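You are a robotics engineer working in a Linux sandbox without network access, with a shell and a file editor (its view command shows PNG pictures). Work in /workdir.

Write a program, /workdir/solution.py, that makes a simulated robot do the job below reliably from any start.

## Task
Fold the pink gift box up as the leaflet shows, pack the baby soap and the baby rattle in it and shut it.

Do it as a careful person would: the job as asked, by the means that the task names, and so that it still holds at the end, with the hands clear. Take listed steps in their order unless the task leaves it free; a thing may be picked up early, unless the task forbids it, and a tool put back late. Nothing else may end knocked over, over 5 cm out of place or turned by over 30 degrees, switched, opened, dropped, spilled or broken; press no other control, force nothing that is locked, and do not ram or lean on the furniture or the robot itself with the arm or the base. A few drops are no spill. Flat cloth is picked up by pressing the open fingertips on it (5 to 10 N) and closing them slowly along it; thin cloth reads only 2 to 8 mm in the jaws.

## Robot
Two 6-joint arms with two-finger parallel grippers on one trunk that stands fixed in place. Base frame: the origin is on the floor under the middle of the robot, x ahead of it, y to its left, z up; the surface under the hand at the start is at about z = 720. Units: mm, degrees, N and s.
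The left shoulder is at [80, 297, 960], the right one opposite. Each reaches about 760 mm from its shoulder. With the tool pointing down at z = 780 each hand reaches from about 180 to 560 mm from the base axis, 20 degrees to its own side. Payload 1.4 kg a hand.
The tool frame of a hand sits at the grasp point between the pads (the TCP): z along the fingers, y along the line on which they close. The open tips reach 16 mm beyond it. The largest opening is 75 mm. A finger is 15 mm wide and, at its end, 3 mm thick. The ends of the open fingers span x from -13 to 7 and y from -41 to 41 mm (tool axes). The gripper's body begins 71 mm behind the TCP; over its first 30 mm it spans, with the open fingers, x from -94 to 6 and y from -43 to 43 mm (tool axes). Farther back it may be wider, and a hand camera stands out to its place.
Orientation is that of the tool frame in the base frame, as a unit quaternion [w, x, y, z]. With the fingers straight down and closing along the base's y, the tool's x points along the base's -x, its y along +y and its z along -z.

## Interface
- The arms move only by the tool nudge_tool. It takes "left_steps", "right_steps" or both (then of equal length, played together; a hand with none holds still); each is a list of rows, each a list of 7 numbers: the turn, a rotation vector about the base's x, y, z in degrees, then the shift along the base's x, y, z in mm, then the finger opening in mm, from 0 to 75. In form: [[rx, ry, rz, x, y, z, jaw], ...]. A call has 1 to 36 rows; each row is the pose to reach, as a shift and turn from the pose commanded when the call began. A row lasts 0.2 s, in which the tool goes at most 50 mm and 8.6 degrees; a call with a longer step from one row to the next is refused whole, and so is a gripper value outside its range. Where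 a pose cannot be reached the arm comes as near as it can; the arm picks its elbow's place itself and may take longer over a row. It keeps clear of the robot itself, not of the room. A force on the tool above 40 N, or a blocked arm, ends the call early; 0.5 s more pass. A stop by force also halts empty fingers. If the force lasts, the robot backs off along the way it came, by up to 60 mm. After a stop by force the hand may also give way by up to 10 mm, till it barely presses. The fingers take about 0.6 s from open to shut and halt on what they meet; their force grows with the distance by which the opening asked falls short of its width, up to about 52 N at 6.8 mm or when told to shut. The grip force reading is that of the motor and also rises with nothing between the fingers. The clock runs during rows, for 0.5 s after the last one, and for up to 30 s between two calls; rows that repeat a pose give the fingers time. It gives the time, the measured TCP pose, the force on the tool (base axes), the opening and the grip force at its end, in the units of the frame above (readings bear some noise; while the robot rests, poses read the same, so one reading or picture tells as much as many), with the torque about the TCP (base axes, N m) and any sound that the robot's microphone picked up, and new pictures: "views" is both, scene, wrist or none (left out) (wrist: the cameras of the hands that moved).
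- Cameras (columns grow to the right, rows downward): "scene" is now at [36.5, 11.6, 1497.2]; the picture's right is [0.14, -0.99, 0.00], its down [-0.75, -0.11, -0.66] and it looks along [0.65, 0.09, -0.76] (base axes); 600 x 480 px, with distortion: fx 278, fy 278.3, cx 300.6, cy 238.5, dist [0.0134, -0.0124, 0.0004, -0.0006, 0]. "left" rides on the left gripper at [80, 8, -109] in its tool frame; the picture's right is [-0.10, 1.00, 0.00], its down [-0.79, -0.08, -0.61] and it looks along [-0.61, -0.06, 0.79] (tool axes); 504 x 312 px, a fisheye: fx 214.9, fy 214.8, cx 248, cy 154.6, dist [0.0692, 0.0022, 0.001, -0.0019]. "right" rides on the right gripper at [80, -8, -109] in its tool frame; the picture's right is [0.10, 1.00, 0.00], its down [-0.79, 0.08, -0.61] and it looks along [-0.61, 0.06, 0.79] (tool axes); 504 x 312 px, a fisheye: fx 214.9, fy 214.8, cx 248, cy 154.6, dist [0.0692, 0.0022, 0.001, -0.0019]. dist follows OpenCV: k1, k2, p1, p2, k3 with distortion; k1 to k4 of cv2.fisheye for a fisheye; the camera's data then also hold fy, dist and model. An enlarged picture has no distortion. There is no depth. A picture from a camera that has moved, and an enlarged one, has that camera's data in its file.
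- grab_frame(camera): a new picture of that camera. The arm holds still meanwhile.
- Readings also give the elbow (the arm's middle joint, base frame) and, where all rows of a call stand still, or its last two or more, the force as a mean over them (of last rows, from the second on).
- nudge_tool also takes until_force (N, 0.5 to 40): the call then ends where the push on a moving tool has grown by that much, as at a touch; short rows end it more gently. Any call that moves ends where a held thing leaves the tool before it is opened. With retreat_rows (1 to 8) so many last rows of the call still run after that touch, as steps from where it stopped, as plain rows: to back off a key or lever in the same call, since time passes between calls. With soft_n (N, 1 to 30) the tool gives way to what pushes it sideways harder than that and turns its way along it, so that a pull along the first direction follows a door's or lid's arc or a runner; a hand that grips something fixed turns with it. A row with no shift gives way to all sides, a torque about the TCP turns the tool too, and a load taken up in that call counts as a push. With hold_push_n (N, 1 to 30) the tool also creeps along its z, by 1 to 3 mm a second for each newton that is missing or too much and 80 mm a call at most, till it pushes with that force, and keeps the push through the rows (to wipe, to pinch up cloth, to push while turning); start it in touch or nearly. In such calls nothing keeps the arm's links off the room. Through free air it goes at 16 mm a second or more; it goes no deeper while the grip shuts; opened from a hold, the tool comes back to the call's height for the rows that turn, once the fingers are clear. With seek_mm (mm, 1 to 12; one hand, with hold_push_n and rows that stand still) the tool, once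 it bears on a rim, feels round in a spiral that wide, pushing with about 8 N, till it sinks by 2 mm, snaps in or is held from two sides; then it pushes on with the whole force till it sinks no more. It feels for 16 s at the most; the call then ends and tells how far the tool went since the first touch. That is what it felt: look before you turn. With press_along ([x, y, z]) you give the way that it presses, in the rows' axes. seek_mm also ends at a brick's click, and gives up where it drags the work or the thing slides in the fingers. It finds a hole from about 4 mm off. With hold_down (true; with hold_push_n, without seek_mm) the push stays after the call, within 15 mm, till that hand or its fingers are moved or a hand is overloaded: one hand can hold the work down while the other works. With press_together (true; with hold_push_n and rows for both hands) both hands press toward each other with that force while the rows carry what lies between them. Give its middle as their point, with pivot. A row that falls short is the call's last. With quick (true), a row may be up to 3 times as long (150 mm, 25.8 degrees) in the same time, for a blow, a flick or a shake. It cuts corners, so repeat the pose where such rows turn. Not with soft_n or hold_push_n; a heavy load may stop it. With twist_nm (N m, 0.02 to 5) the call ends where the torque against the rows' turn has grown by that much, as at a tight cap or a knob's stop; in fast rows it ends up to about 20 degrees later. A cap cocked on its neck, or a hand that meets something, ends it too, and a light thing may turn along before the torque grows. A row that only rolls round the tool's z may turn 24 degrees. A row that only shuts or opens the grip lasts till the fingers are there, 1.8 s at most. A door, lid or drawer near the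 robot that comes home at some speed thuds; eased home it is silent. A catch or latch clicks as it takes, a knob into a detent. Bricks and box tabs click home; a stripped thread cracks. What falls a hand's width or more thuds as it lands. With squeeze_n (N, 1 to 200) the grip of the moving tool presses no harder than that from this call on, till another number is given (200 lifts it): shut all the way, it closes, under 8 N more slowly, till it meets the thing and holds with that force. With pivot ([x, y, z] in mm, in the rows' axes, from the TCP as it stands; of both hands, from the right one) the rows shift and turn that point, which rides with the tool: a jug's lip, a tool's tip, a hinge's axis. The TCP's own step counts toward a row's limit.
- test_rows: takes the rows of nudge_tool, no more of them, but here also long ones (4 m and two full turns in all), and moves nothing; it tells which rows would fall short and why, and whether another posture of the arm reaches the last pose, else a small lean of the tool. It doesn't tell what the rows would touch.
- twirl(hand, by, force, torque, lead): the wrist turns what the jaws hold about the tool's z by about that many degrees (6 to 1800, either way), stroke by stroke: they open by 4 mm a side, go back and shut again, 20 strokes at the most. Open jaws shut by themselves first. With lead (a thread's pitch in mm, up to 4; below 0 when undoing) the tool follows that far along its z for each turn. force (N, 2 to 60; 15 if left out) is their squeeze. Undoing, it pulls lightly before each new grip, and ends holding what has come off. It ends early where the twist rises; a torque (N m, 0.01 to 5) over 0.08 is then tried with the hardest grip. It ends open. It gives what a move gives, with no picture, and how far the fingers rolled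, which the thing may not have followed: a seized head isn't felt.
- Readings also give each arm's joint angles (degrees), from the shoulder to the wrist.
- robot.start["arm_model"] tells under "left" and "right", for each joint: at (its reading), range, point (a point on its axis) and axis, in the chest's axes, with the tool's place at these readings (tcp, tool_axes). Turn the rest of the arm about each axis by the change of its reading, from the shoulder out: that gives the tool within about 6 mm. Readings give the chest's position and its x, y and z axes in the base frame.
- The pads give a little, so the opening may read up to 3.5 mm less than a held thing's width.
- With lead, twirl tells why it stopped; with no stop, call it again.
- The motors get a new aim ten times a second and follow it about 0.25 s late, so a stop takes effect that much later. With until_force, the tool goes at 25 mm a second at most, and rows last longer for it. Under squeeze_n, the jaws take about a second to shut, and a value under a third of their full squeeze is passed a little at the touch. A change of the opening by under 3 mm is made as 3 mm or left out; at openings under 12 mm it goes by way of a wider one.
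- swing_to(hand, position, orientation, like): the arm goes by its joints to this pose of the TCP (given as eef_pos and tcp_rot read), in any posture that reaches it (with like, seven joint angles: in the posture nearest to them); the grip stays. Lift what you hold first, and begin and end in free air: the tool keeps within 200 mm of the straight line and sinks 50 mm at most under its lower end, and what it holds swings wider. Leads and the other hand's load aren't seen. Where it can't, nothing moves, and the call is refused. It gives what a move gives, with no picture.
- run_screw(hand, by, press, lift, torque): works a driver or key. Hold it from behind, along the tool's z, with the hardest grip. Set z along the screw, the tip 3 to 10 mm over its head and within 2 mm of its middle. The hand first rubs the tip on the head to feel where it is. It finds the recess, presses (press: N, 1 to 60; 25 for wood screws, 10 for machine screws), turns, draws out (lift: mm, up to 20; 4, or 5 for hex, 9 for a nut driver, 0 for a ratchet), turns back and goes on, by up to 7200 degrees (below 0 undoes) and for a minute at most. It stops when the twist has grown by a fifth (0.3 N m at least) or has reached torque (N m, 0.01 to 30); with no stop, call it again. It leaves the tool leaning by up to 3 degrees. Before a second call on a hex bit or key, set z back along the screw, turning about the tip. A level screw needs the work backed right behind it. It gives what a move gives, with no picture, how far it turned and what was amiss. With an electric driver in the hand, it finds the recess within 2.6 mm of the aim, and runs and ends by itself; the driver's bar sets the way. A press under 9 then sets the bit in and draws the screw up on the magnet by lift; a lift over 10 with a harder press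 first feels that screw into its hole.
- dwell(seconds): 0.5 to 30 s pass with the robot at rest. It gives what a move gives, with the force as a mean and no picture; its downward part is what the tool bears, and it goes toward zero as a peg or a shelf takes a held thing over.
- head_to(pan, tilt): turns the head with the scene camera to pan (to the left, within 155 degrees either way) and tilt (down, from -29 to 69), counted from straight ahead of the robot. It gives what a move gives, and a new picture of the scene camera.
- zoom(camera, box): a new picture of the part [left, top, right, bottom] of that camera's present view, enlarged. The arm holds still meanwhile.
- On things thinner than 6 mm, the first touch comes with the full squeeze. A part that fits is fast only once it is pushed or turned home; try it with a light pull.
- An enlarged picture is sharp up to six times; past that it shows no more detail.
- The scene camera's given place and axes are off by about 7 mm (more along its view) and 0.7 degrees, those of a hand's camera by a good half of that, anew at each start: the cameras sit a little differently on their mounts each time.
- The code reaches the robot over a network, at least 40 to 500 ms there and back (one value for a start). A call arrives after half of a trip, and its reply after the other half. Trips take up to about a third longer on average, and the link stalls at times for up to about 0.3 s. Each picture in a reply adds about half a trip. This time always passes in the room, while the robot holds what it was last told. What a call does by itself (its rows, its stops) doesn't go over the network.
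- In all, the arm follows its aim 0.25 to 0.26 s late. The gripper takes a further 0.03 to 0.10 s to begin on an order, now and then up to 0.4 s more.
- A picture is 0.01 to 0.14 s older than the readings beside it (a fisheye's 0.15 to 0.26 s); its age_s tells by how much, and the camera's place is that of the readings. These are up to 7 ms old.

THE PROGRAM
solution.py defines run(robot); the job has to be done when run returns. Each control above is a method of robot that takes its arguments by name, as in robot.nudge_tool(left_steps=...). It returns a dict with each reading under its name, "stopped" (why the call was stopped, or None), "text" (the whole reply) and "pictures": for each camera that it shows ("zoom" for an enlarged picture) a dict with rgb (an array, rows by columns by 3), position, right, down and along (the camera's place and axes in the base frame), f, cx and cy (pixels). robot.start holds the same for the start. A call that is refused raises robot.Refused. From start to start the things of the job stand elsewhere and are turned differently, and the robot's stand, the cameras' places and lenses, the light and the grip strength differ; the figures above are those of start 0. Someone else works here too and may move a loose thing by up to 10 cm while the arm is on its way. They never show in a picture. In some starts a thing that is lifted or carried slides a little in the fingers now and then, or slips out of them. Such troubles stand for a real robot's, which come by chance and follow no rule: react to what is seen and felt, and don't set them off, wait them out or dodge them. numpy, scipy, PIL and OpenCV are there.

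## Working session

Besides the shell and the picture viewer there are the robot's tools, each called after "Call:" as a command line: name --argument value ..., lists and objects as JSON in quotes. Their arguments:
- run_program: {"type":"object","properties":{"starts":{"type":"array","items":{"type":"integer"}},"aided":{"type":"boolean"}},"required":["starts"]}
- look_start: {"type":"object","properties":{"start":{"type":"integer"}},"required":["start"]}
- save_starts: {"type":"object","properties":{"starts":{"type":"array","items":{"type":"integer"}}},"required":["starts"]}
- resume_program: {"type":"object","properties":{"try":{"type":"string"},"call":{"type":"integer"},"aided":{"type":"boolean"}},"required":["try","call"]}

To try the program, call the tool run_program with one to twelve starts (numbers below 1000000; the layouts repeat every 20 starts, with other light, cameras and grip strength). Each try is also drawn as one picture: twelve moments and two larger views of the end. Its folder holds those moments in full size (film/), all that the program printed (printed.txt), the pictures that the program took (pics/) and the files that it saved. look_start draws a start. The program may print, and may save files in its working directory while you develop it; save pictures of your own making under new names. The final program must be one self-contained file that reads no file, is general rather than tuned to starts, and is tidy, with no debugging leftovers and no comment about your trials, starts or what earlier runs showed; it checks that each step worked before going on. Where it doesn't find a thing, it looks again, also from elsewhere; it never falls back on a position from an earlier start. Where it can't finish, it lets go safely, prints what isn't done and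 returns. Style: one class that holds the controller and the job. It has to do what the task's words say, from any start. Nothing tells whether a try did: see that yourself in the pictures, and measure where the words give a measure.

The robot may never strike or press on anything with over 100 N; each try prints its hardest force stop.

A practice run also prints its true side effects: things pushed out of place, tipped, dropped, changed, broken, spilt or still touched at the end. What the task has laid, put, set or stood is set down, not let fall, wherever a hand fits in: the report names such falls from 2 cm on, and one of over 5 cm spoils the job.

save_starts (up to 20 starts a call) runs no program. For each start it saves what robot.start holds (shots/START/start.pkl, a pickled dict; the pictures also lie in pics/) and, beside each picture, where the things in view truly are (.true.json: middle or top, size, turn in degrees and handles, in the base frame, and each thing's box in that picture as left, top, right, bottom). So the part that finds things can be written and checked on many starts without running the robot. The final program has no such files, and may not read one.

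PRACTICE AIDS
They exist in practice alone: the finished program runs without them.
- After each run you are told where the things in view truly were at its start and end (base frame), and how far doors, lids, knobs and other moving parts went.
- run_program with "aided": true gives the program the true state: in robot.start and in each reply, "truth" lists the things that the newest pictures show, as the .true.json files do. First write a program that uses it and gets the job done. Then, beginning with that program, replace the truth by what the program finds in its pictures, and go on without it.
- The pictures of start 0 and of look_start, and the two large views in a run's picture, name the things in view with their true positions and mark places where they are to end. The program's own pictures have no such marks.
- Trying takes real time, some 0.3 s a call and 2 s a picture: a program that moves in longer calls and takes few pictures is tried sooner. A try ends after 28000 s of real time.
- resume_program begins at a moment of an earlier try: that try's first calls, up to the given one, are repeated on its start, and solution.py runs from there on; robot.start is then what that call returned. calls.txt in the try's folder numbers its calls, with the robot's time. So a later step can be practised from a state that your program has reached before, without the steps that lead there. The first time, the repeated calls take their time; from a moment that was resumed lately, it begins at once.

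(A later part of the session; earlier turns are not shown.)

```bash
cd /workdir && cat src/40_pack.py src/45_shut.py src/50_job.py
```

```text
    # Finding and carrying the things

    @staticmethod
    def find_thing(camera, thing, middle, reach):
        """Search a square of the table for the round mark on a thing, then for its outline round the mark."""
        grid = table_grid(*np.add.outer(middle, [-reach, reach]), 1, THINGS_TOP)
        pixels = project(camera, grid)
        rgb = sample(camera.rgb, pixels)
        tint = thing.tint(*np.moveaxis(rgb, 2, 0)) / (rgb.max(2) + 1)
        tint[sample(camera.clear, pixels) < 0.99] = np.nan
        inner, outer = (np.array([np.roll(tint, np.round(radius * heading(angle)).astype(int), (0, 1))
                                  for angle in range(0, 360, 20)]) for radius in thing.mark + np.array([-2.5, 2.5]))
        contrast = np.sort(np.nan_to_num(inner - outer), 0)[2:9].mean(0)
        x, y, _ = grid[np.unravel_index(contrast.argmax(), contrast.shape)]
        if contrast.max() < 0.13:
            return False
        probes = thing.outline[:, 1:3] + np.array([-2, 2])[:, None, None] * thing.outline[:, 5:]

        def support(yaw):
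            pixels = project(camera, laid_at(probes, (x, y, yaw), thing.rim))
            inside, outside = sample(camera.rgb, pixels)
            step = np.linalg.norm(inside - outside, axis=1) / (np.linalg.norm(inside, axis=1) + 1)
            return np.mean(np.tanh(step / 0.15) * sample(camera.clear, pixels).min(0))

        thing.place = np.array([x, y, max(range(-180, 180), key=support)])
        return True

    def locate(self, thing):
        """Find a thing with the scene camera; failing that, with the hands' cameras from above."""
        side = thing.hand.side
        squares = [] if thing.place is None else [(thing.place[:2], 120)]
        for middle, reach in squares + [((490, y * side), 270) for y in (300, 0, -300)]:
            camera = self.close_up(laid_at(reach * np.array(list(product((-1, 1), repeat=2))), (*middle, 0), 0))
            if self.find_thing(camera, thing, middle, reach):
                return
        for hand, y in product(self.hands[::side], (400, 160)):
            self.swing(hand, way([370, y * hand.side, TABLE + 240], DOWN, OPEN))
            self.wait(0.5)
            found = self.find_thing(self.camera(hand), thing, (470, y * hand.side), 270)
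            self.park(hand)
            if found:
                return
        raise RuntimeError(f'the {thing.name} is not to be seen')

    def is_packed(self, thing):
        outline = laid_at(thing.outline[:, 1:3], thing.place, 0) - [*self.place[:2], TABLE]
        x, y, _ = (outline @ turn(z=self.place[2])).T
        return abs(x).max() < 76 and y.min() > -55 and y.max() < 63

    def seats(self, thing):
        return [(*laid_at(np.array(seat[:2]), self.place, 0)[:2], self.place[2] + seat[2]) for seat in thing.seats]

    def stands(self, thing):
        """Ways to lay a thing down on the barest spot of table beside the workplace."""
        side, step = thing.hand.side, 3
        grid = table_grid((260, 540), (310, 490), step) * [1, side, 1]
        camera = self.close_up(grid)
        pixels = project(camera, grid)
        rgb = sample(camera.rgb, pixels)
        hue = rgb / (rgb.sum(2, keepdims=True) + 1)
        odd = (abs(hue - np.median(hue, (0, 1))).sum(2) > 0.07) | (sample(camera.clear, pixels) < 0.5)
        cost = cv2.blur(odd.astype(np.float32), (35, 45))
        cost += np.hypot(grid[..., 0] - 400, grid[..., 1] - 390 * side) / 2000
        inner = np.s_[22:-22, 22:-22]
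        x, y, _ = grid[inner].reshape(-1, 3)[cost[inner].argmin()]
        offset = (thing.outline[:, 2].min() + thing.outline[:, 2].max()) / 2
        return [(*laid_at(np.array([0, -offset]), (x, y, yaw), 0)[:2], yaw)
                for yaw in (90, -90, 60, 120, -60, -120, 30, 150, -30, -150, 0, 180)]

    def plan_carry(self, thing, goals):
        """A grip, a goal and a height to carry at with which the hand stays in reach and clear of all else.

        Tall things may stand behind this one, so the hand does not reach much beyond it.
        """
        hand, start = thing.hand, thing.place
        obstacles = np.vstack([raised_card(panel_frames(self.place, self.angles))] + [
            laid_at(other.outline[:, 1:3], other.place, THINGS_TOP + CARD)
            for other in self.things if other is not thing and other.place is not None])
        farthest = max(540, laid_at(thing.outline[:, 1:3], start, 0)[:, 0].max() + 30)
        for roll, pitch, (y, yaw, width) in product((0, 9, -9), (10, 0, 22, 34, 45, -15), thing.grips):
            R = turn(z=yaw) @ tool_axes([1, 0, 0]) @ turn(y=-pitch) @ turn(x=roll)
            height = 2.5 + 6 * abs(sind(pitch)) + (width + 12) / 2 * abs(sind(roll))
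            grip = way([0, y, height] - R @ TIP, R, width + 12)
            pick = self.placed(vary(grip, jaw=min(OPEN, width + 26)), start)
            if (hull(pick) @ [1, 0, -0.3]).max() + 0.3 * TABLE > farthest or not self.can_reach(hand, [pick], obstacles):
                continue
            for goal in goals:
                put = self.placed(grip, goal)
                under = np.linspace(pick.p[:2], put.p[:2], 12)
                near = np.linalg.norm(obstacles[:, None, :2] - under, axis=2).min(1) < 100
                lift = UP * (obstacles[near, 2].max(initial=TABLE + 10) + 22 - TABLE)
                if self.can_reach(hand, [put, vary(put, lift), vary(pick, lift)], obstacles):
                    return SimpleNamespace(grip=grip, width=width, goal=goal, lift=lift)
        return None

    def touch_down(self, hand, pose, force):
        """Lower the hand till it bears on something; gives how far above the pose that is."""
        self.go(hand, [vary(pose, UP * 8)], speed=10)
        self.go(hand, [vary(pose, force=-UP * force)] * 2, speed=3)
        return -self.shortfall(hand)[2]

    def pick_up(self, thing, plan):
        """Look at the thing once more from close by, grip it and lift it; tells whether it was still there."""
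        hand, seen = thing.hand, thing.place
        pick = self.placed(vary(plan.grip, jaw=OPEN), seen)
        above = vary(pick, plan.lift if plan.lift[2] > 110 else -110 * pick.R[:, 2])
        self.swing(hand, vary(above, [min(0, 400 - above.p[0]), 0, max(0, TABLE + 150 - above.p[2])]))
        self.go(hand, [above], speed=15)
        self.wait(0.5)
        if not self.find_thing(self.camera(hand), thing, seen[:2], 70) or abs(wrap(thing.place - seen)).max() > 20:
            return False
        pick = self.placed(vary(plan.grip, jaw=min(OPEN, plan.width + 26)), thing.place)
        self.go(hand, [vary(pick, UP * min(60, above.p[2] - pick.p[2]))], speed=15)
        floor = self.touch_down(hand, vary(pick, -UP * 2.5), 8)
        if floor > 10:
            raise RuntimeError(f'the fingers have not got down beside the {thing.name}')
        self.go(hand, [vary(pick, UP * floor)] * 2)
        self.set_jaw(hand, 0, squeeze_n=thing.squeeze)
        self.set_jaw(hand, 0, 4)
        self.check_grip(thing, plan)
        hand.loaded = True
        self.go(hand, [vary(hand.way, UP * 15)], speed=4)
        self.go(hand, [vary(pick, plan.lift, jaw=0)], speed=12)
        self.check_grip(thing, plan)
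        return True

    def check_grip(self, thing, plan):
        if abs(self.opening(thing.hand) - plan.width) > 6:
            raise RuntimeError(f'the {thing.name} is not between the fingers')

    def put_down(self, thing, plan):
        hand, put = thing.hand, self.placed(vary(plan.grip, jaw=0), plan.goal)
        self.swing(hand, vary(put, plan.lift))
        self.check_grip(thing, plan)
        floor = self.touch_down(hand, put, 4)
        self.go(hand, [vary(put, UP * (floor - 1))] * 2)
        hand.loaded, thing.place = False, np.array(plan.goal)
        self.set_jaw(hand, plan.grip.jaw, 4)
        self.go(hand, [vary(hand.way, UP * 25)], speed=5)
        self.go(hand, [vary(put, UP * max(70, plan.lift[2]), jaw=plan.grip.jaw)], speed=15)

    def carry(self, thing, into_box):
        """Move a thing into the box if that is asked and one grip will do, or else to a stand."""
        plan = into_box and self.plan_carry(thing, self.seats(thing)) or self.plan_carry(thing, self.stands(thing))
        if not plan:
            raise RuntimeError(f'the {thing.name} is out of reach')
        if self.pick_up(thing, plan):
            self.put_down(thing, plan)
        self.park(thing.hand)

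    # Shutting the lid

    @staticmethod
    def on_lid(back, lid, along, press=0.0, drag=0.0, at=-1.0, gap=0.0, heel=0.0):
        """The open right hand with its front fingertip `along` the lid and the other raised by `heel`."""
        point, outward, normal = along_panels((back, 53.1), (lid, along))
        lean = min(55, 180 - back - lid - heel)
        return profile(point - normal * (2 + gap) - SPAN * heading(lean), lean, SPAN,
                       press * normal + drag * outward, at=at, end=-1)

    def set_stop(self):
        """Bear down on the front wall with the upper finger of the left hand, the lower one before the wall."""
        hand, stop = self.left, profile((-72, 36.5), 62, 24, at=-1)
        self.hover(hand, vary(stop, [0, -35, 50]))
        for _ in range(3):
            self.work(hand, [vary(stop, [0, -20, 7])], speed=15)
            self.work(hand, [vary(stop, UP * 7)] * 2 + [stop, vary(stop, force=[0, 2, -10])], speed=3)
            if self.shortfall(hand)[2] < 8:
                self.work(hand, [vary(stop, force=[0, 4, -22])])
            if self.shortfall(hand)[2] < 8:
                return stop
            self.work(hand, [vary(stop, [0, -20, -10])])
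            stop = vary(stop, [0, 3, 0])
        raise RuntimeError('the left hand slips off the front wall')

    def lower_lid(self):
        """With the left hand as a stop at the front wall, push the lid over till its wings are in."""
        left, right, lid = self.left, self.right, self.angles['lid']
        stop = self.set_stop()
        self.unsure = {'flap': (10, 80)}
        self.swing(right, self.placed(self.on_lid(54, lid, 72, gap=45)))
        self.work(right, [self.on_lid(54, lid, 72)], speed=12)
        self.work(left, [vary(stop, force=[0, 7, -22])])
        self.work(right, [self.on_lid(back, max(lid, bent), 72, press, heel=4)
                          for back, bent, press in ((65, 5, 1), (75, 10, 1.5), (85, 16, 2), (90, 22, 2.4))])
        self.work(right, [self.on_lid(90, angle, 66.5 + angle / 4, 3, 1, heel=4) for angle in (30, 40, 50, 58)])
        _, y, z = self.fingertip(right, -1)
        along = 81 + np.clip(8 - (66.7 - y) * sind(58) - (z - 54.7) * cosd(58), -5, 15)
        self.work(right, [self.on_lid(90, 60, along, 3, 1, heel=heel) for heel in (4, 0)])
        self.work(right, [self.on_lid(90, 60, along, 6, at=0), self.pin_lid(60, 0)])
        self.angles.update(back=90, lid=60)
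        self.work(left, [vary(stop, force=[0, 4, -12]), stop, vary(stop, [0, -45, 15]), vary(stop, [0, -50, 62])], 12)

    def pin_lid(self, lid, flap):
        """The right hand pins the box at the lid's hinge, the harder the farther the flap is bent."""
        press = np.interp(flap, [80, 104], [9, 19])
        return self.on_lid(90, lid, 84, press, np.interp(flap, [80, 104], [-2, -1]), 1 - 4.4 / press)

    def check_pin(self):
        """Make sure that the right hand's rear finger is on the lid and that the lid is still half open."""
        rear, front = self.fingertip(self.right, -1), self.fingertip(self.right, 1)
        if rear[1] > 67 or rear[2] < 51 or front[2] < 85:
            raise RuntimeError('the right hand has slipped on the lid')

    def tuck_flap(self):
        """Bend the flap under with the left hand while the right lowers it past the front wall."""
        left, right, rest, lean = self.left, self.right, self.angles['flap'], 62

        def tuck(lid, flap, gap=0, share=1.0):
            point, _, normal = (v * [-1, 1] for v in along_panels((90, 53.1), (lid, 122.8), (flap, 36)))
            slope, ahead = lid + flap - 90, np.interp(flap, [rest, 80, 95, 104], [5, 14, 10, 0])
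            force = share * 0.17 * np.clip(flap - rest, 0, 0.4 * flap + 9) / cosd(ahead) * heading(slope + ahead - 90)
            tip = point - 3 * normal - np.interp(slope - lean, [-8, 8], [0, 5.2]) * heading(lean)
            return profile(tip - gap * heading(lean - 90), lean, 5.2, force, at=0)

        self.unsure = {'flap': (0, 110)}
        self.work(left, [vary(tuck(60, rest, 20), UP * 10), vary(tuck(60, rest), UP * 4)], speed=12)
        for low, high in ((rest, 75), (75, 90), (90, 104)):
            flaps = np.linspace(low, high, 6)[1:]
            self.together([tuck(60, flap) for flap in flaps], [self.pin_lid(60, flap) for flap in flaps], 99, 99)
            if high < 100:
                self.check_pin()
        for lids in np.split(np.linspace(61.5, 72, 8), 2):
            self.together([tuck(lid, 104.5) for lid in lids], [self.pin_lid(lid, 104) for lid in lids], 99, 99)
        self.together([tuck(72, 100, 3, share) for share in (0.7, 0.4, 0.1)]
                      + [vary(tuck(72, 100, gap, 0), UP * gap * 0.4) for gap in (12, 25, 45)],
                      [self.pin_lid(74, flap) for flap in (98, 90, 80, 80, 80, 80)], 99, 99)
        self.angles.update(lid=74, flap=98)

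    def press_lid(self):
        self.work(self.right, [self.on_lid(90, lid, 84, 11, at=0) for lid in (78, 84, 90, 90)])
        self.work(self.right, [self.on_lid(90, 90, 84), self.on_lid(90, 90, 84, gap=70)], speed=10)
        self.angles.update(back=88, lid=93, flap=87)

    # The job

    def centre_box(self, slack=(16, 25, 4)):
        """Slide the box to the workplace unless it lies near enough."""
        for _ in range(7):
            if (abs(wrap(self.place - WORKPLACE)) < slack).all():
                return
            (self.carry_tray if self.angles['front'] > 84 else self.drag_blank)(WORKPLACE)
        raise RuntimeError('the box does not follow the hands')

    def get_bearings(self):
        self.calibrate_scene()
        self.calibrate(4)

    def make_room(self):
        """Lay the things aside, out of the way of the blank and of the hands that fold it."""
        for thing in self.things:
            for _ in range(5):
                self.locate(thing)
                if abs(thing.place[1]) > 345:
                    break
                self.carry(thing, into_box=False)
            else:
                raise RuntimeError(f'the {thing.name} is still in the way')

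    def lay_out_blank(self):
        self.look(slack=8)
        self.centre_box((10, 12, 3))
        self.calibrate(len(SURVEY))

    def fold_sides(self):
        """Fold up both sides. The inner wall is lifted a little first, so that a finger fits under it later."""
        for name, *how in (('inner', 7, 124), ('right side', 88, 158, 6, 17), ('left side', 88, 158, 6, 17)):
            self.look()
            if self.angles[name] < how[0]:
                self.centre_box()
                self.fold_up(self.left, name, *how)
        self.park(self.left)

    def fold_ears(self):
        """Fold in the ears at each end with one hand, while the other holds the box."""
        for end, hand, holder, spot in (
                ('back', self.right, self.left, pressing((0, -95), 17, turn(x=28) @ tool_axes([0, -1, 0]))),
                ('front', self.left, self.right, pressing((0, 200), 16, jaw=OPEN))):
            self.look()
            self.centre_box()
            self.hold(holder, spot)
            for side in ('right', 'left'):
                self.fold_ear(hand, f'{side} {end} ear')
            self.park(hand)
            self.rise(holder)
            self.park(holder)

    def front_is_locked(self):
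        self.look()
        return 'click' in self.heard and self.angles['front'] > 84

    def fold_front(self):
        """Raise the front wall, roll it over the ears and make sure that its tabs have clicked home."""
        if not self.front_is_locked():
            self.centre_box((12, 20, 3))
            self.hold(self.right, pressing((11, 22), 20, turn(z=14) @ tool_axes([-1, 0, 0]) @ turn(y=28)))
            self.heard = ''
            if self.angles['front'] < 20:
                self.push_over()
            self.roll_over()
            if 'click' in self.heard:
                self.unclamp()
                self.rise(self.right)
            else:
                self.press_tabs()
            self.park(self.right)
            self.park(self.left)
            if not self.front_is_locked():
                raise RuntimeError('the tabs have not clicked home')
        self.angles.update(dict.fromkeys(('front', 'right side', 'left side', 'right front ear', 'left front ear'), 90),
                           top=82, inner=98)

    def fold_wings_and_flap(self):
        for name, *how in (('right wing', 86, 158, 5, 10), ('left wing', 86, 158, 5, 10), ('flap', 55, 107, 7)):
            self.look()
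            if self.angles[name] < how[0]:
                self.centre_box((14, 20, 3))
                self.fold_up(self.right, name, *how)
                self.park(self.right)

    def fold_back(self):
        """Raise the back wall. It springs back half way till the shut lid holds it."""
        self.look()
        self.centre_box((10, 12, 3))
        self.clamp_front(10)
        if self.angles['back'] + self.angles['lid'] < 10:
            self.lift_lid()
        self.raise_back()
        self.unclamp()
        self.park(self.left)
        self.park(self.right)
        self.look()
        if self.angles['back'] < 28:
            raise RuntimeError('the back wall has not come up')

    def pack(self):
        for _ in range(8):
            self.look()
            for thing in self.things:
                self.locate(thing)
            outside = [thing for thing in self.things if not self.is_packed(thing)]
            if not outside:
                return
            self.carry(outside[0], into_box=True)
        raise RuntimeError('the things do not lie in the box')

    def shut(self):
        """Lower the lid, tuck its flap in and press it home; then see that it stays so by itself."""
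        self.look()
        if self.angles['back'] + self.angles['lid'] < 174:
            self.centre_box()
            self.lower_lid()
            self.look(self.left)
            self.check_pin()
            self.tuck_flap()
            self.look(self.left)
            if self.angles['flap'] < 78:
                raise RuntimeError('the flap has stayed outside')
            self.press_lid()
            self.park(self.left)
            self.park(self.right)
        self.wait(10)
        self.look()
        if self.angles['back'] + self.angles['lid'] < 174:
            raise RuntimeError('the lid does not stay shut')

    def let_go(self):
        """From wherever the hands are: lower what they still carry, open them a little and draw them back."""
        for hand in self.hands:
            hand.q = self.readings(hand)
            hand.way = way(*true_pose(hand, hand.q), hand.way.jaw)
            hand.aim = hand.q, hand.way.jaw
        for hand in self.hands:
            loaded, hand.loaded = hand.loaded, False
            with suppress(RuntimeError, self.robot.Refused):
                if loaded and self.opening(hand) > 8:
                    self.go(hand, [vary(hand.way, UP * (TABLE + 21 - hand.way.p[2]))], until_force=12)
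            with suppress(RuntimeError, self.robot.Refused):
                hand.q = self.readings(hand)
                hand.way = way(*true_pose(hand, hand.q), min(OPEN, self.opening(hand) + 14))
                self.set_jaw(hand, hand.way.jaw, 4)
                if hand.way.p[2] < TABLE + 170:
                    self.go(hand, [vary(hand.way, -40 * hand.way.R[:, 2])])
                    self.rise(hand, 130)
        for hand in self.hands:
            with suppress(RuntimeError, self.robot.Refused):
                self.park(hand)

    def run(self):
        steps = {'find the box': self.get_bearings, 'make room': self.make_room, 'lay out the blank': self.lay_out_blank,
                 'fold up the sides': self.fold_sides, 'fold in the ears': self.fold_ears,
                 'lock the front wall': self.fold_front, 'fold the wings and the flap': self.fold_wings_and_flap,
                 'raise the back wall': self.fold_back, 'pack the things': self.pack, 'shut the lid': self.shut}
        for number, (name, step) in enumerate(steps.items()):
            for _ in range(5):
                try:
                    step()
                    break
                except (RuntimeError, self.robot.Refused) as trouble:
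                    print(f'Trouble in the step "{name}": {trouble}')
                    self.let_go()
            else:
                print('Not done:', '; '.join(list(steps)[number:]))
                return
        print('The box is folded, packed and shut.')


def run(robot):
    GiftBoxJob(robot).run()
```

```bash
cd /workdir && cat src/30_fold.py
```

```text
    # Holding and moving the box

    def hover(self, hand, pose):
        """Swing to a pose of the box frame, and make sure from there that the box still lies as it did."""
        self.swing(hand, self.placed(pose))
        place = self.place
        self.look(hand)
        if abs(self.place - place).max() > 15:
            raise RuntimeError('the box has been moved')

    def rise(self, hand, height=100):
        """Take the load off the hand and lift it to at least this height."""
        unloaded = vary(hand.way, force=ZERO)
        self.go(hand, [unloaded, vary(unloaded, UP * max(0, TABLE + height - unloaded.p[2]))], speed=15)

    def hold(self, hand, pose):
        """Press the card to the table."""
        unloaded = vary(pose, force=ZERO)
        self.hover(hand, vary(unloaded, UP * 80))
        self.work(hand, [vary(unloaded, UP * 10)], speed=15)
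        self.work(hand, [unloaded, pose], speed=3)

    def drag_blank(self, goal):
        """Press on the flat box and slide it toward the goal. To turn it takes both hands, far apart."""
        change = wrap(goal - self.place)
        if norm(change[:2]) > 30:
            change = np.r_[capped(change[:2], 110), 0]
            choices = [[(hand, pressing((x, y), 19))] for x in (0, -35, 35) for y in (40, 0, 90, -50, 150)
                       for hand in self.hands]
        else:
            change[2] = np.clip(change[2], -20, 20)
            choices = [[(self.left, pressing(front, 17)), (self.right, pressing(back, 17))]
                       for back in ((0, 230), (-55, 195), (55, 195), (-55, 150), (0, 135))
                       for front in ((0, -150), (0, -95))]
        ends = [(place, raised_card(panel_frames(place, self.angles))) for place in (self.place, self.place + change)]
        grips = next((grips for grips in choices if all(
            self.can_reach(hand, [self.placed(vary(pose, UP * lift), place) for lift in (0, 80)], card)
            for hand, pose in grips for place, card in ends)), None)
        if grips is None:
            raise RuntimeError('no hand can reach the box')
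        for hand, pose in grips:
            self.hold(hand, pose)
        pulls = {hand.name: capped(self.placed(pose, self.place + change).p - hand.way.p, 10) / 2
                 for hand, pose in grips}
        for share in (0.25, 0.5, 0.75, 1, 1, 1, 1):
            poses = [(hand, self.placed(pose, self.place + share * change)) for hand, pose in grips]
            self.play(*[(hand, self.line(hand, [vary(pose, force=pose.force + pulls[hand.name])] * 2))
                        for hand, pose in poses])
            pulls = {hand.name: capped(pulls[hand.name] + self.shortfall(hand) * [1, 1, 0] / 7, 13)
                     for hand, _ in grips}
        self.play(*[(hand, self.line(hand, [vary(pose, force=ZERO)])) for hand, pose in poses])
        self.place = self.place + change
        for hand, _ in grips:
            self.rise(hand)
            self.park(hand)
        self.look(slack=8)

    def carry_tray(self, goal):
        """Take the box by its finished front wall and slide it to the goal."""
        self.clamp_front(0)
        self.place = goal
        self.work(self.left, [astride_front(23, 10, squeeze=9)] * 2, speed=4, turning=2)
        self.unclamp()
        self.park(self.left)
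        self.look(slack=8)

    # Folding a panel with one hand

    def land(self, hand, name):
        """Set the open fingers down astride the crease and the panel; gives the inner one's inset."""
        inset = min(64, SPAN - 4 - width_to_edge(name, 0, 0, self.angles[name]))
        self.work(hand, [straddle(name, inset, -2.2, SPAN, lift=10)], speed=20)
        self.work(hand, [straddle(name, inset, -2.2, SPAN), straddle(name, inset, -2.2, SPAN, pin=21, press=6)], 3.4)
        return inset

    def pinch_up(self, hand, name):
        """Pinch a nearly flat panel's edge and roll the hand to lift it."""
        start, length, top = self.angles[name], FOLDS[name][2], 36
        edge = width_to_edge(name, 0, 0, start)
        inset = self.land(hand, name)
        self.work(hand, [straddle(name, inset, -2.2, inset + edge, squeeze=squeeze, pin=21, press=6)
                         for squeeze in (4, 9, 9)], squeeze_n=13 if start < 6 else 10)
        inset, poses = self.opening(hand) + TIP_GAP - edge, []
        for roll in np.linspace(-2.2, top, 11)[1:]:
            slope = np.degrees(np.arcsin(min(0.707, sind(start + 2) + inset * sind(roll) / length)))
            poses.append(straddle(name, inset, roll, width_to_edge(name, inset, roll, roll + slope),
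                                  squeeze=8, pin=27 - 4 * roll / top))
        self.work(hand, poses)
        self.work(hand, [straddle(name, inset, top, self.opening(hand) + TIP_GAP, pin=22),
                         straddle(name, inset, top - 8, SPAN, pin=19), straddle(name, inset, 8, SPAN, pin=17),
                         straddle(name, inset, 8, SPAN), straddle(name, inset, 8, SPAN, lift=8)], 8, 6)

    def sweep_over(self, hand, name, bend, seconds, most_press):
        """Push a raised panel over to `bend` and hold it; tells whether the fingers' span allowed that."""
        start, top = self.angles[name], 38
        inset = self.land(hand, name)
        in_full = inset > FOLDS[name][2] + 2 or bend < 127
        if not in_full:
            bend, seconds = min(bend, 145 if inset > 44 else 126), 0
        poses = []
        for k in np.linspace(0, 1, 9):
            roll = top * max(0, (k - 0.25) / 0.75)
            angle = start + (min(bend, 90 + top) - start) * k
            poses.append(straddle(name, inset, roll, width_to_edge(name, inset, roll, angle), pin=22, press=4 * k))
        lever, over = inset * sind(top) + 1, []
        for angle in np.linspace(134, bend, 2 + int((bend - 136) / 6)) if bend > 134 else []:
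            press = min(most_press, 8 + (angle - 134) * 0.67)
            x, z = lever * heading(angle) + CARD / 2 * heading(angle - 90) + [inset, -2.5]
            pose = straddle(name, inset, np.degrees(np.arctan2(z, x)), np.hypot(x, z), pin=27 - press, press=press)
            over.append(vary(pose, force=pose.force - 0.1 * press * np.r_[FOLDS[name][1], 0]))
        self.work(hand, poses + over + (poses + over)[-1:], squeeze_n=25)
        if seconds:
            self.wait(seconds)
        self.work(hand, over[-2::-1][::2] + poses[:1:-2] + [straddle(name, inset, 0, SPAN, pin=19),
                  straddle(name, inset, 0, SPAN), straddle(name, inset, 0, SPAN, lift=8)], 10, 6)
        return in_full

    def fold_up(self, hand, name, goal, bend, seconds=0, most_press=0):
        """Fold a panel, stage by stage, till it stays at the goal's angle or more."""
        ears = [other for other, panel in PANELS.items() if panel.parent == name]
        for stage in range(11):
            if stage == 0 or hand.adrift:
                self.rise(hand)
                self.hover(hand, straddle(name, 20, -2.2, SPAN, lift=80))
            start = self.angles[name]
            if start >= goal:
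                self.rise(hand)
                return
            self.unsure = {name: (start - 14, min(start + 70, 110)), **{ear: (-50, 5) for ear in ears if start > 55}}
            if start < 32:
                self.pinch_up(hand, name)
            elif self.sweep_over(hand, name, bend, seconds, most_press):
                bend, most_press = bend + 3, most_press + 2
            self.look(hand)
        raise RuntimeError(f'the {name} does not stay up')

    # Folding the ears

    def at_ear(self, name, angle, lever, jaw, facing, skew=0):
        """The fingers either side of where an ear would be at this angle, `lever` from its crease."""
        sx, sy = np.sign(PANELS[name].outline[0])
        lean, yaw = cosd(self.angles[PANELS[name].parent]), np.clip(angle, skew, 163)
        R = tool_axes(np.cross(-UP, facing * np.array([-sx * sind(yaw), sy * cosd(yaw), 0])))
        tips = [sx * (86.5 + 42 * lean - lever * sind(angle)), sy * (63.4 + lever * cosd(angle)),
                34 + lever * sind(angle) * lean]
        return way(tips - R @ TIP, R, jaw)

    def reach_down(self, hand, name, pose):
        """Bring the fingers down round an ear; tells whether they have got there."""
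        self.hover(hand, vary(pose, UP * 55))
        self.unsure = {PANELS[name].parent: (78, 98), name: (-50, 115)}
        self.work(hand, [vary(pose, UP * 55), pose], speed=12)
        return self.shortfall(hand)[2] > -8

    def fork_ear(self, hand, name):
        """Take an ear loosely between the fingers and swing it far past square.

        The wrist cannot turn that far with a near ear that leans outward, which takes two goes.
        """
        start = self.angles[name]
        if 'left' in name:
            facing, lever, skew, bend, back = 1, 45, 0, 163, 96
        elif start < -8:
            facing, lever, skew, bend, back = 1, 45, 0, 58, 30
        else:
            facing, lever, skew, bend, back = -1, 36, 32, 163, 96

        def fork(angle, jaw):
            return self.at_ear(name, angle, lever, jaw, facing, skew)

        if self.reach_down(hand, name, fork(start, 44)):
            start = max(start, skew)
            self.work(hand, [fork(start, 6)] * 2)
            self.work(hand, [fork(angle, 6) for angle in np.r_[np.linspace(start, bend, 10), bend, bend,
                                                               np.linspace(bend, back, 6)]], 12, 7.5)
            self.work(hand, [fork(back - 12, 26)], turning=7.5)

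    def pinch_ear(self, hand, name, bend):
        """Take the corner between an ear and its side in the fingers and squeeze it together."""
        def pinch(angle, reach):
            half = 90 - angle / 2
            jaw = min(OPEN, 2 * reach * sind(half) + CARD / cosd(half) - TIP_GAP)
            return self.at_ear(name, 180 - half, reach * cosd(half) - 6, jaw, 1 if 'left' in name else -1)

        start = self.angles[name]
        if self.reach_down(hand, name, vary(pinch(start, 26), jaw=OPEN)):
            poses = [pinch(*stage) for stage in np.linspace((start, 30), (bend, 42), 10)]
            self.work(hand, poses + poses[-1:], squeeze_n=25)
            self.work(hand, poses[-2:0:-2] + [vary(pinch(85, 26), jaw=OPEN)], 10, 6)

    def fold_ear(self, hand, name):
        bend = 158
        for _ in range(7):
            if self.angles[name] > 85:
                return
            if self.angles[name] < 62:
                self.fork_ear(hand, name)
            else:
                self.pinch_ear(hand, name, bend)
                bend = min(bend + 5, 172)
            self.rise(hand, 105)
            self.look(hand)
        raise RuntimeError(f'the {name} does not stay in')

    # Folding the front wall

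    def push_over(self):
        """Wedge a finger under the inner wall, stand it up with the front wall and tip it over the ears."""
        hand, top, inner = self.left, self.angles['top'], self.angles['inner']

        def push(front, top, inner, overlap, force):
            edge, along, normal = along_panels((front, 53.2), (top, 6.7), (inner, 51.1))
            if front + top + inner < 45:
                along, normal = heading(135), heading(45)
            return profile(np.maximum(edge - overlap * along - 2 * normal, [-np.inf, 5]), 45, 46.2, force * normal)

        edge = along_panels((self.angles['front'], 53.2), (top, 6.7), (inner, 51.1))[0][0]
        self.hover(hand, profile((edge - 25, 70), 45, 46.2))
        self.unsure = ROLLED
        self.work(hand, [profile((edge - 15, 7), 45, 46.2)], speed=15)
        self.work(hand, [profile((edge - 5, 5), 45, 46.2), push(0, top, inner, 12, 0.5)], speed=4)
        self.work(hand, [push(front, top, inner, overlap, force)
                         for front, overlap, force in ((8, 14, 2), (16, 17, 2.5), (30, 22, 3))])
        self.work(hand, [push(front, top, inner, 26, 3.3) for front in (45, 60, 75, 90)])
        self.work(hand, [push(90, angle, inner, 26, 9) for angle in np.linspace(top, 90, 7)])
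        self.work(hand, [push(90, 90, inner + 15, 26, 9)] * 6)
        self.work(hand, [push(front, angle, inner, 26, force) for front, angle, force
                         in ((90, 70, 5), (90, 45, 2), (70, 45, 1), (45, 45, 0), (30, 45, 0))], speed=10)

    def roll_over(self):
        """Stand the front wall up, draw the inner wall down against it and keep the two squeezed together."""
        hand = self.left

        def fingers(outer, inner, force=(0, 0)):
            y, z = np.subtract(inner, outer)
            pose = profile(outer, np.degrees(np.arctan2(z, y)), np.hypot(y, z), force, at=int(outer[1] > 35))
            return vary(pose, [-38, 0, 0])

        def pushing(outer, force=(0, 0)):
            return fingers(outer, outer + SPAN * heading(45), force)

        self.swing(hand, self.placed(pushing((-140, 60))))
        self.angles.update(front=90, top=82, inner=98)
        self.unsure = ROLLED
        self.work(hand, [pushing((-118, 22)), pushing((-100, 24), (2, 1)), pushing((-92, 29), (3, 2)),
                         pushing((-80, 36), (5, 2)), pushing((-69, 40), (7, 0))])
        self.work(hand, [fingers((-68.2, 36), (-26, 72), (6.5, 0)), fingers((-68.2, 36), (-27, 57), (4, -3))],
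                  squeeze_n=45)
        self.work(hand, [fingers((-68.2, 34), (-30, 43), (3, -5)), fingers((-68.2, 30), (-35, 30), (3, -7))])
        self.work(hand, [fingers((-68.2, 27), (-37, 27), (3, -5))] * 2)
        self.set_jaw(hand, 22)
        self.work(hand, [fingers((-68.2, 27), (-45, 27), (2, 0))])
        self.set_jaw(hand, 0, 5)
        self.work(hand, [vary(fingers((-68.2, 27), (-58, 27), (0, -22)), jaw=0)] * 2)

    def press_tabs(self):
        """Prop the inner wall against the ears with the right hand, and pinch its top down with the left."""
        left, right = self.hands

        def prop(inward=0, up=0, lift=0, back=0, jaw=21):
            pose = profile([0, 5 + lift] - back * heading(-50), 40, 22, end=-1)
            return vary(moved(pose, (50, -42, 0), -10), force=[0, -inward, up], jaw=jaw)

        def cap(inward=0, up=0, lift=0, back=0, jaw=39):
            return vary(profile((-68.2 - back, 19.5 + lift), 65, 40, (inward, up), at=-1), [-15, 0, 0], jaw=jaw)

        free = vary(right.way, force=ZERO)
        self.go(right, [free, vary(free, -110 * free.R[:, 2])], speed=12)
        self.work(right, [prop(back=125)], 12, 7)
        self.work(right, [prop(lift=3, back=15)], speed=12)
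        self.work(right, [prop(3.5, 0, lift=3)] * 2 + [prop(7, -8), prop(10, -27)], speed=4)
        self.go(left, [vary(left.way, force=ZERO)] * 2)
        self.set_jaw(left, 24, 4)
        self.go(left, [vary(left.way, UP * 50)], speed=10)
        self.work(left, [cap(lift=25, back=25)], 12, 7)
        for push in (17, 21, 24):
            self.set_jaw(right, 24.2)
            self.work(left, [cap(lift=8, back=3), cap(3, -4), cap(11, -18)], speed=4)
            self.work(right, [prop(push, -14)] * 2 + [prop(15, -24)])
            self.work(left, [cap(12, -25)] * 2)
            for jaw in (35.5, 32, 28.5):
                if 'click' not in self.heard:
                    self.set_jaw(left, jaw, 3)
            self.together([cap(3, -4, jaw=46), cap(lift=8, back=6, jaw=48)], [prop(10, -27)])
            if 'click' in self.heard:
                break
        self.work(left, [cap(lift=55, back=45)], speed=15)
        self.work(right, [prop(), prop(back=125)], speed=12)

    # Raising the back wall and the lid

    def lift_lid(self):
        """Take the lid by its flap and lift it, so that a finger fits under it afterwards."""
        hand, flap = self.right, self.angles['flap']

        def grip(back, width, lift=0, force=0):
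            lean = max(-18, 90 - back - flap)
            point, _, normal = along_panels((back, 175.9), (90 - back - lean, 22 + lift))
            return profile(point - normal * width / 2, lean, width, force * heading(90 - back), at=0, end=-1)

        start = self.angles['back']
        self.hover(hand, grip(start, 35, 45))
        self.unsure = {'back': (0, 45), 'lid': (0, 20)}
        self.work(hand, [grip(start, 35), grip(start, 2.4), grip(start, 2.4)], speed=12, squeeze_n=25)
        self.work(hand, [grip(back, 2.4, force=0.7 + back / 90) for back in np.r_[np.linspace(start, 50, 6), [50] * 3]],
                  16, 6)
        self.work(hand, [grip(35, 2.4), grip(20, 2.4), grip(20, 35), grip(20, 35, 45)], 16, 6)
        self.work(hand, [profile((-290, 140), 20, 5.2, end=-1)], speed=20)
        self.look(hand)

    def raise_back(self):
        """Wedge the fingers under the lid and push it up till the back wall meets the ears."""
        hand, start, lid = self.right, self.angles['back'], self.angles['lid']

        def fingers(upper_tip, force):
            return profile(upper_tip - 5.2 * heading(55), 55, 5.2, force, at=0, end=-1)

        def wedge(back, overlap, force, gap=0):
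            tip = along_panels((back, 53.1), (lid, 122.8))[0] - overlap * heading(126) - 3 * heading(36) - [gap, 0]
            return fingers(np.maximum(tip, [-np.inf, 8.5]), force * heading(36))

        def push(back, force, bent=0, gap=0):
            point, _, normal = along_panels((back, 53.1), (lid + bent, 85))
            return fingers(point - normal * (3 + gap), force * normal)

        self.swing(hand, self.placed(vary(wedge(start, 16, 0, 45), UP * 50)))
        self.unsure = RAISED
        self.work(hand, [wedge(start, 16, 0, 25), wedge(start, 16, 0)], speed=8)
        self.work(hand, [wedge(start + 6, 20, 1), wedge(start + 14, 26, 1.4), wedge(max(40, start + 20), 33, 1.6),
                         wedge(max(54, start + 25), 33, 1.8)], speed=8)
        self.work(hand, [push(back, 2.2) for back in (65, 75, 85, 90)] + [push(90, 2.6, bent=8)], speed=10)
        self.wait(5)
        self.work(hand, [push(80, 1.5), push(65, 0.5), push(54, 0), push(44, 0, gap=50)], speed=12)

    def clamp_front(self, force):
        """Grip the front wall and bear down, against the tipping that raising the lid brings."""
        self.hover(self.left, astride_front(85, 36))
        self.work(self.left, [astride_front(22, 36)], speed=15)
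        self.work(self.left, [astride_front(22, 10, squeeze=9)] * 2, squeeze_n=40)
        self.work(self.left, [vary(astride_front(22, 10, squeeze=9), force=-UP * force, at=TIP - [0, 45, 0])])

    def unclamp(self):
        unloaded = vary(self.left.way, force=ZERO)
        self.go(self.left, [unloaded, unloaded, vary(unloaded, jaw=36)])
        self.rise(self.left, 110)
```

```bash
cd /workdir && cat dev/t43.py; echo ------; cat dev/trace.py; echo ------; cat dev/j3.py; echo -----; cat b2.sh; echo ----; cat dev/off.py
```

```text
# replay hand-less looks on recorded pictures (zoom doubles as the view when no scene picture is near)
import sys,time; sys.path.insert(0,'/workdir/dev')
from off import *
from multiprocessing import Pool
def one(a):
    run,lo,good=a; D=load('runs/'+run); L=D['log']; out=[]
    for i,e in enumerate(L):
        if i<lo or e['call']!='zoom' or L[i-1]['call']!='dwell' or 'look' not in e['where'] or L[i+1]['kw'].get('camera') in('left','right'): continue
        if 'file' not in list(e['reply']['pictures'].values())[0]: continue
        st=L[good or i]['state']
        if st['angles']['back']<=5 and 'front' not in st['unsure'] and 'back' not in st['unsure']: continue
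        s=jobof(D,st); z=camof(s,D,i); sc=camof(s,D,i+1) if L[i+1]['call']=='grab_frame' else None
        s.wait=lambda t:0; s.camera=lambda *a,**k:sc or z
        def cu(m=8):
            if sc is None: return z
            k=3; p=dict(sc.lens); p['rgb']=cv2.resize(p['rgb'],None,fx=k,fy=k,interpolation=cv2.INTER_CUBIC)
            p.update(f=p['f']*k,fy=p['fy']*k,cx=p['cx']*k+1,cy=p['cy']*k+1); return s.developed(p,sc.p,sc.R,None)
        s.box_close_up=cu; t=time.time()
        try: s.look(); ok=1
        except RuntimeError: ok=0
        T=e['true']; out.append(f"{run} {i} {'S' if sc else 'z'} ok={ok} {wrap(s.place-T['place']).round()} "+' '.join(f'{k}={s.angles[k]:.0f}({T[k]:.0f})' for k in('front','top','inner','back','lid','flap'))+f' {time.time()-t:.1f}s')
    return out
if __name__=='__main__':
    import os
    A=[('050_start1',0,0),('050_start1',795,795),('050_start13',0,0),('050_start13',836,836),('050_start16',0,0),('050_start11',0,0),('050_start14',0,0),('050_start17',0,0),('050_start19',0,0),('055_start17',0,0),('049_start4',0,0),('049_start9',0,0),('049_start13',0,0),('049_start19',0,0)]
    for o in Pool(2).map(one,A): print('\n'.join(o[:int(sys.argv[1])])); print()
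------

import sys
SHORT={'right side':'sR','left side':'sL','right front ear':'eFR','left front ear':'eFL','right back ear':'eBR','left back ear':'eBL','right wing':'wR','left wing':'wL'}
def trace(s,r):
    """write a line per move / look to trace.txt"""
    f=open('trace.txt','w'); last={}
    def changes():
        o=[f'{SHORT.get(k,k)}={v:g}' for k,v in r.true.items() if k in PANELS and abs(v-last.get(k,0))>.45]; last.update({k:v for k,v in r.true.items() if k in PANELS and abs(v-last.get(k,0))>.45}); return ' '.join(o)
    def who():
        return [x for x in traceback.extract_stack() if x.filename==__FILE__ and x.name not in('work','go','play','who','swing','look','hover','wait','run','job','wrapped','rise','looked','tag','together','set_jaw','park','tr','ft','lg')][-1:]
    def tag(): w=who(); return f'{w[0].name}:{w[0].lineno}' if w else ''
    def wrapf(name):
        old=getattr(s,name)
        def wrapped(*a,**k):
            try: return old(*a,**k)
            finally:
                if s.place is not None and 'calibrate' not in tag() and not(name=='wait' and a[0]<1):
                    hs=[p[0] for p in a] if name=='play' else []
                    print(r.n,int(s.reply['time_s']),tag(),*[f"{h.name[0]} {s.fingertip(h,1).round().astype(int)}{s.fingertip(h,-1).round().astype(int)} j{s.opening(h):.0f} g{s.reply[h.name+'_finger_force']:.0f} F{np.round(np.array(s.reply[h.name+'_ft_force'])@turn(z=s.place[2])).astype(int)}" for h in hs],r.true.get('place'),r.true.get('tilt') or '',changes(),s.reply.get('heard') or '',file=f,flush=True)
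        setattr(s,name,wrapped)
    wrapf('play'); wrapf('wait')
    oldl=s.look; oldt=s.track; sh=[]
    def tr(*a): v=oldt(*a); sh.append(int(v)); return v
    s.track=tr
    def looked(*a,**k):
        sh.clear(); un=dict(s.unsure)
        try: return oldl(*a,**k)
        finally:
            print(r.n,'LOOK',tag(),sh,'err',wrap(s.place-r.true['place']) if 'place' in r.true else s.place,' '.join(f'{SHORT.get(n,n)}={s.angles[n]:.0f}({r.true.get(n,np.nan):.0f})' for n in PANELS if n in un or abs(s.angles[n]-r.true.get(n,s.angles[n]))>4),changes(),file=f,flush=True)
    s.look=looked
    oldf=s.find_thing
    def ft(cam,th,*a):
        v=oldf(cam,th,*a); t=r.true.get(th.name[5:])
        e=wrap(th.place-[*laid_at(np.array([0,17.5 if 'soap' in th.name else 27]),(t[0],t[1],t[3]),0)[:2],t[3]]) if v and t is not None else ''
        print(r.n,'FIND',tag(),th.name,cam.hand.name if cam.hand else 'scene',v,th.place,'err',e,'true',t,file=f,flush=True); return v
    s.find_thing=ft
    oldp=s.plan_carry
    def lg(th,goals):
        v=oldp(th,goals); print(r.n,'PLAN',th.name,v and (v.width,v.grip.p,turn_of(v.grip.R@DOWN.T),np.array(v.goal),v.lift),file=f,flush=True); return v
    s.plan_carry=lg
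    oldg=s.let_go
    def gone():
        e=sys.exc_info(); print(r.n,'TROUBLE',repr(e[1]),[f'{x.name}:{x.lineno}' for x in traceback.extract_tb(e[2])][1:],file=f,flush=True); print('   at call',r.n); oldg()
    s.let_go=gone
    s.__dict__['_f']=lambda:f
------
def job(s,r):
    trace(s,r); s.run()
-----
#!/bin/bash
cd /workdir; ./b.sh src/*.py dev/rec.py dev/trace.py "$@"
----
# offline helpers: load(run dir) -> rec with rgb attached
import pickle,glob,os,sys,numpy as np,cv2
sys.path.insert(0,'/workdir/dev'); from mont import mont
np.set_printoptions(precision=2,suppress=True,linewidth=190)
def source(*extra):
    return ''.join(open(f).read() for f in sorted(glob.glob('/workdir/src/*.py'))+list(extra))
exec(compile(source(),'src','exec'))
def load(d):
    D=pickle.load(open(d+'/rec.pkl','rb')); F=sorted(glob.glob(d+'/pics/*.png'),key=lambda f:int(os.path.basename(f).split('_')[0]))
    if 'start' not in D: D['start']=pickle.load(open(sorted(glob.glob('/workdir/runs/05[0]_start'+d.split('start')[1]+'/rec.pkl'))[0],'rb'))['start']
    P=[(e,k) for e in D['log'] for k in e['reply']['pictures']]; F=F[len(F)-len(P):]
    for (e,k),f in zip(P,F):
        assert f.endswith(k+'.png'),(f,k); e['reply']['pictures'][k]['file']=f
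    return D
def pic(e):
    p=dict(list(e['reply']['pictures'].values())[0]); p['rgb']=cv2.imread(p['file'])[...,::-1].copy(); return p
class Stub:
    Refused=KeyError
    def __init__(s,start): s.start=start
def restore(s,st):
    import copy; st=copy.deepcopy(st)
    for k,v in st.items():
        if k=='hands':
            for h,d in zip(s.hands,v): vars(h).update(d)
        elif k=='overview': s.overview=SimpleNamespace(**v,pink=np.zeros((480,600)))
        elif k=='places':
            for t,p in zip(s.things,v): t.place=p
        else: setattr(s,k,v)
    return s
def jobof(D,st=None): return restore(GiftBoxJob(Stub(D['start'])),st or D['end'])
def camof(s,D,i):
    e=D['log'][i]; p=pic(e); name=e['kw'].get('camera','scene'); hand={'left':s.left,'right':s.right}.get(name)
    s.reply=[x for x in D['log'][:i+1] if 'left_opening' in x['reply']][-1]['reply']
    if hand:
        hand.sent=e['state']['hands'][hand.side<0]['sent']; P,R=s.felt_pose(hand); P,R=P+R@hand.mount[0],R@hand.mount[1]
    else: P,R=p['position']+s.head_shift,s.head_turn@squared_up([p[k] for k in('right','down','along')])
    return s.developed(p,P,R,hand)
```

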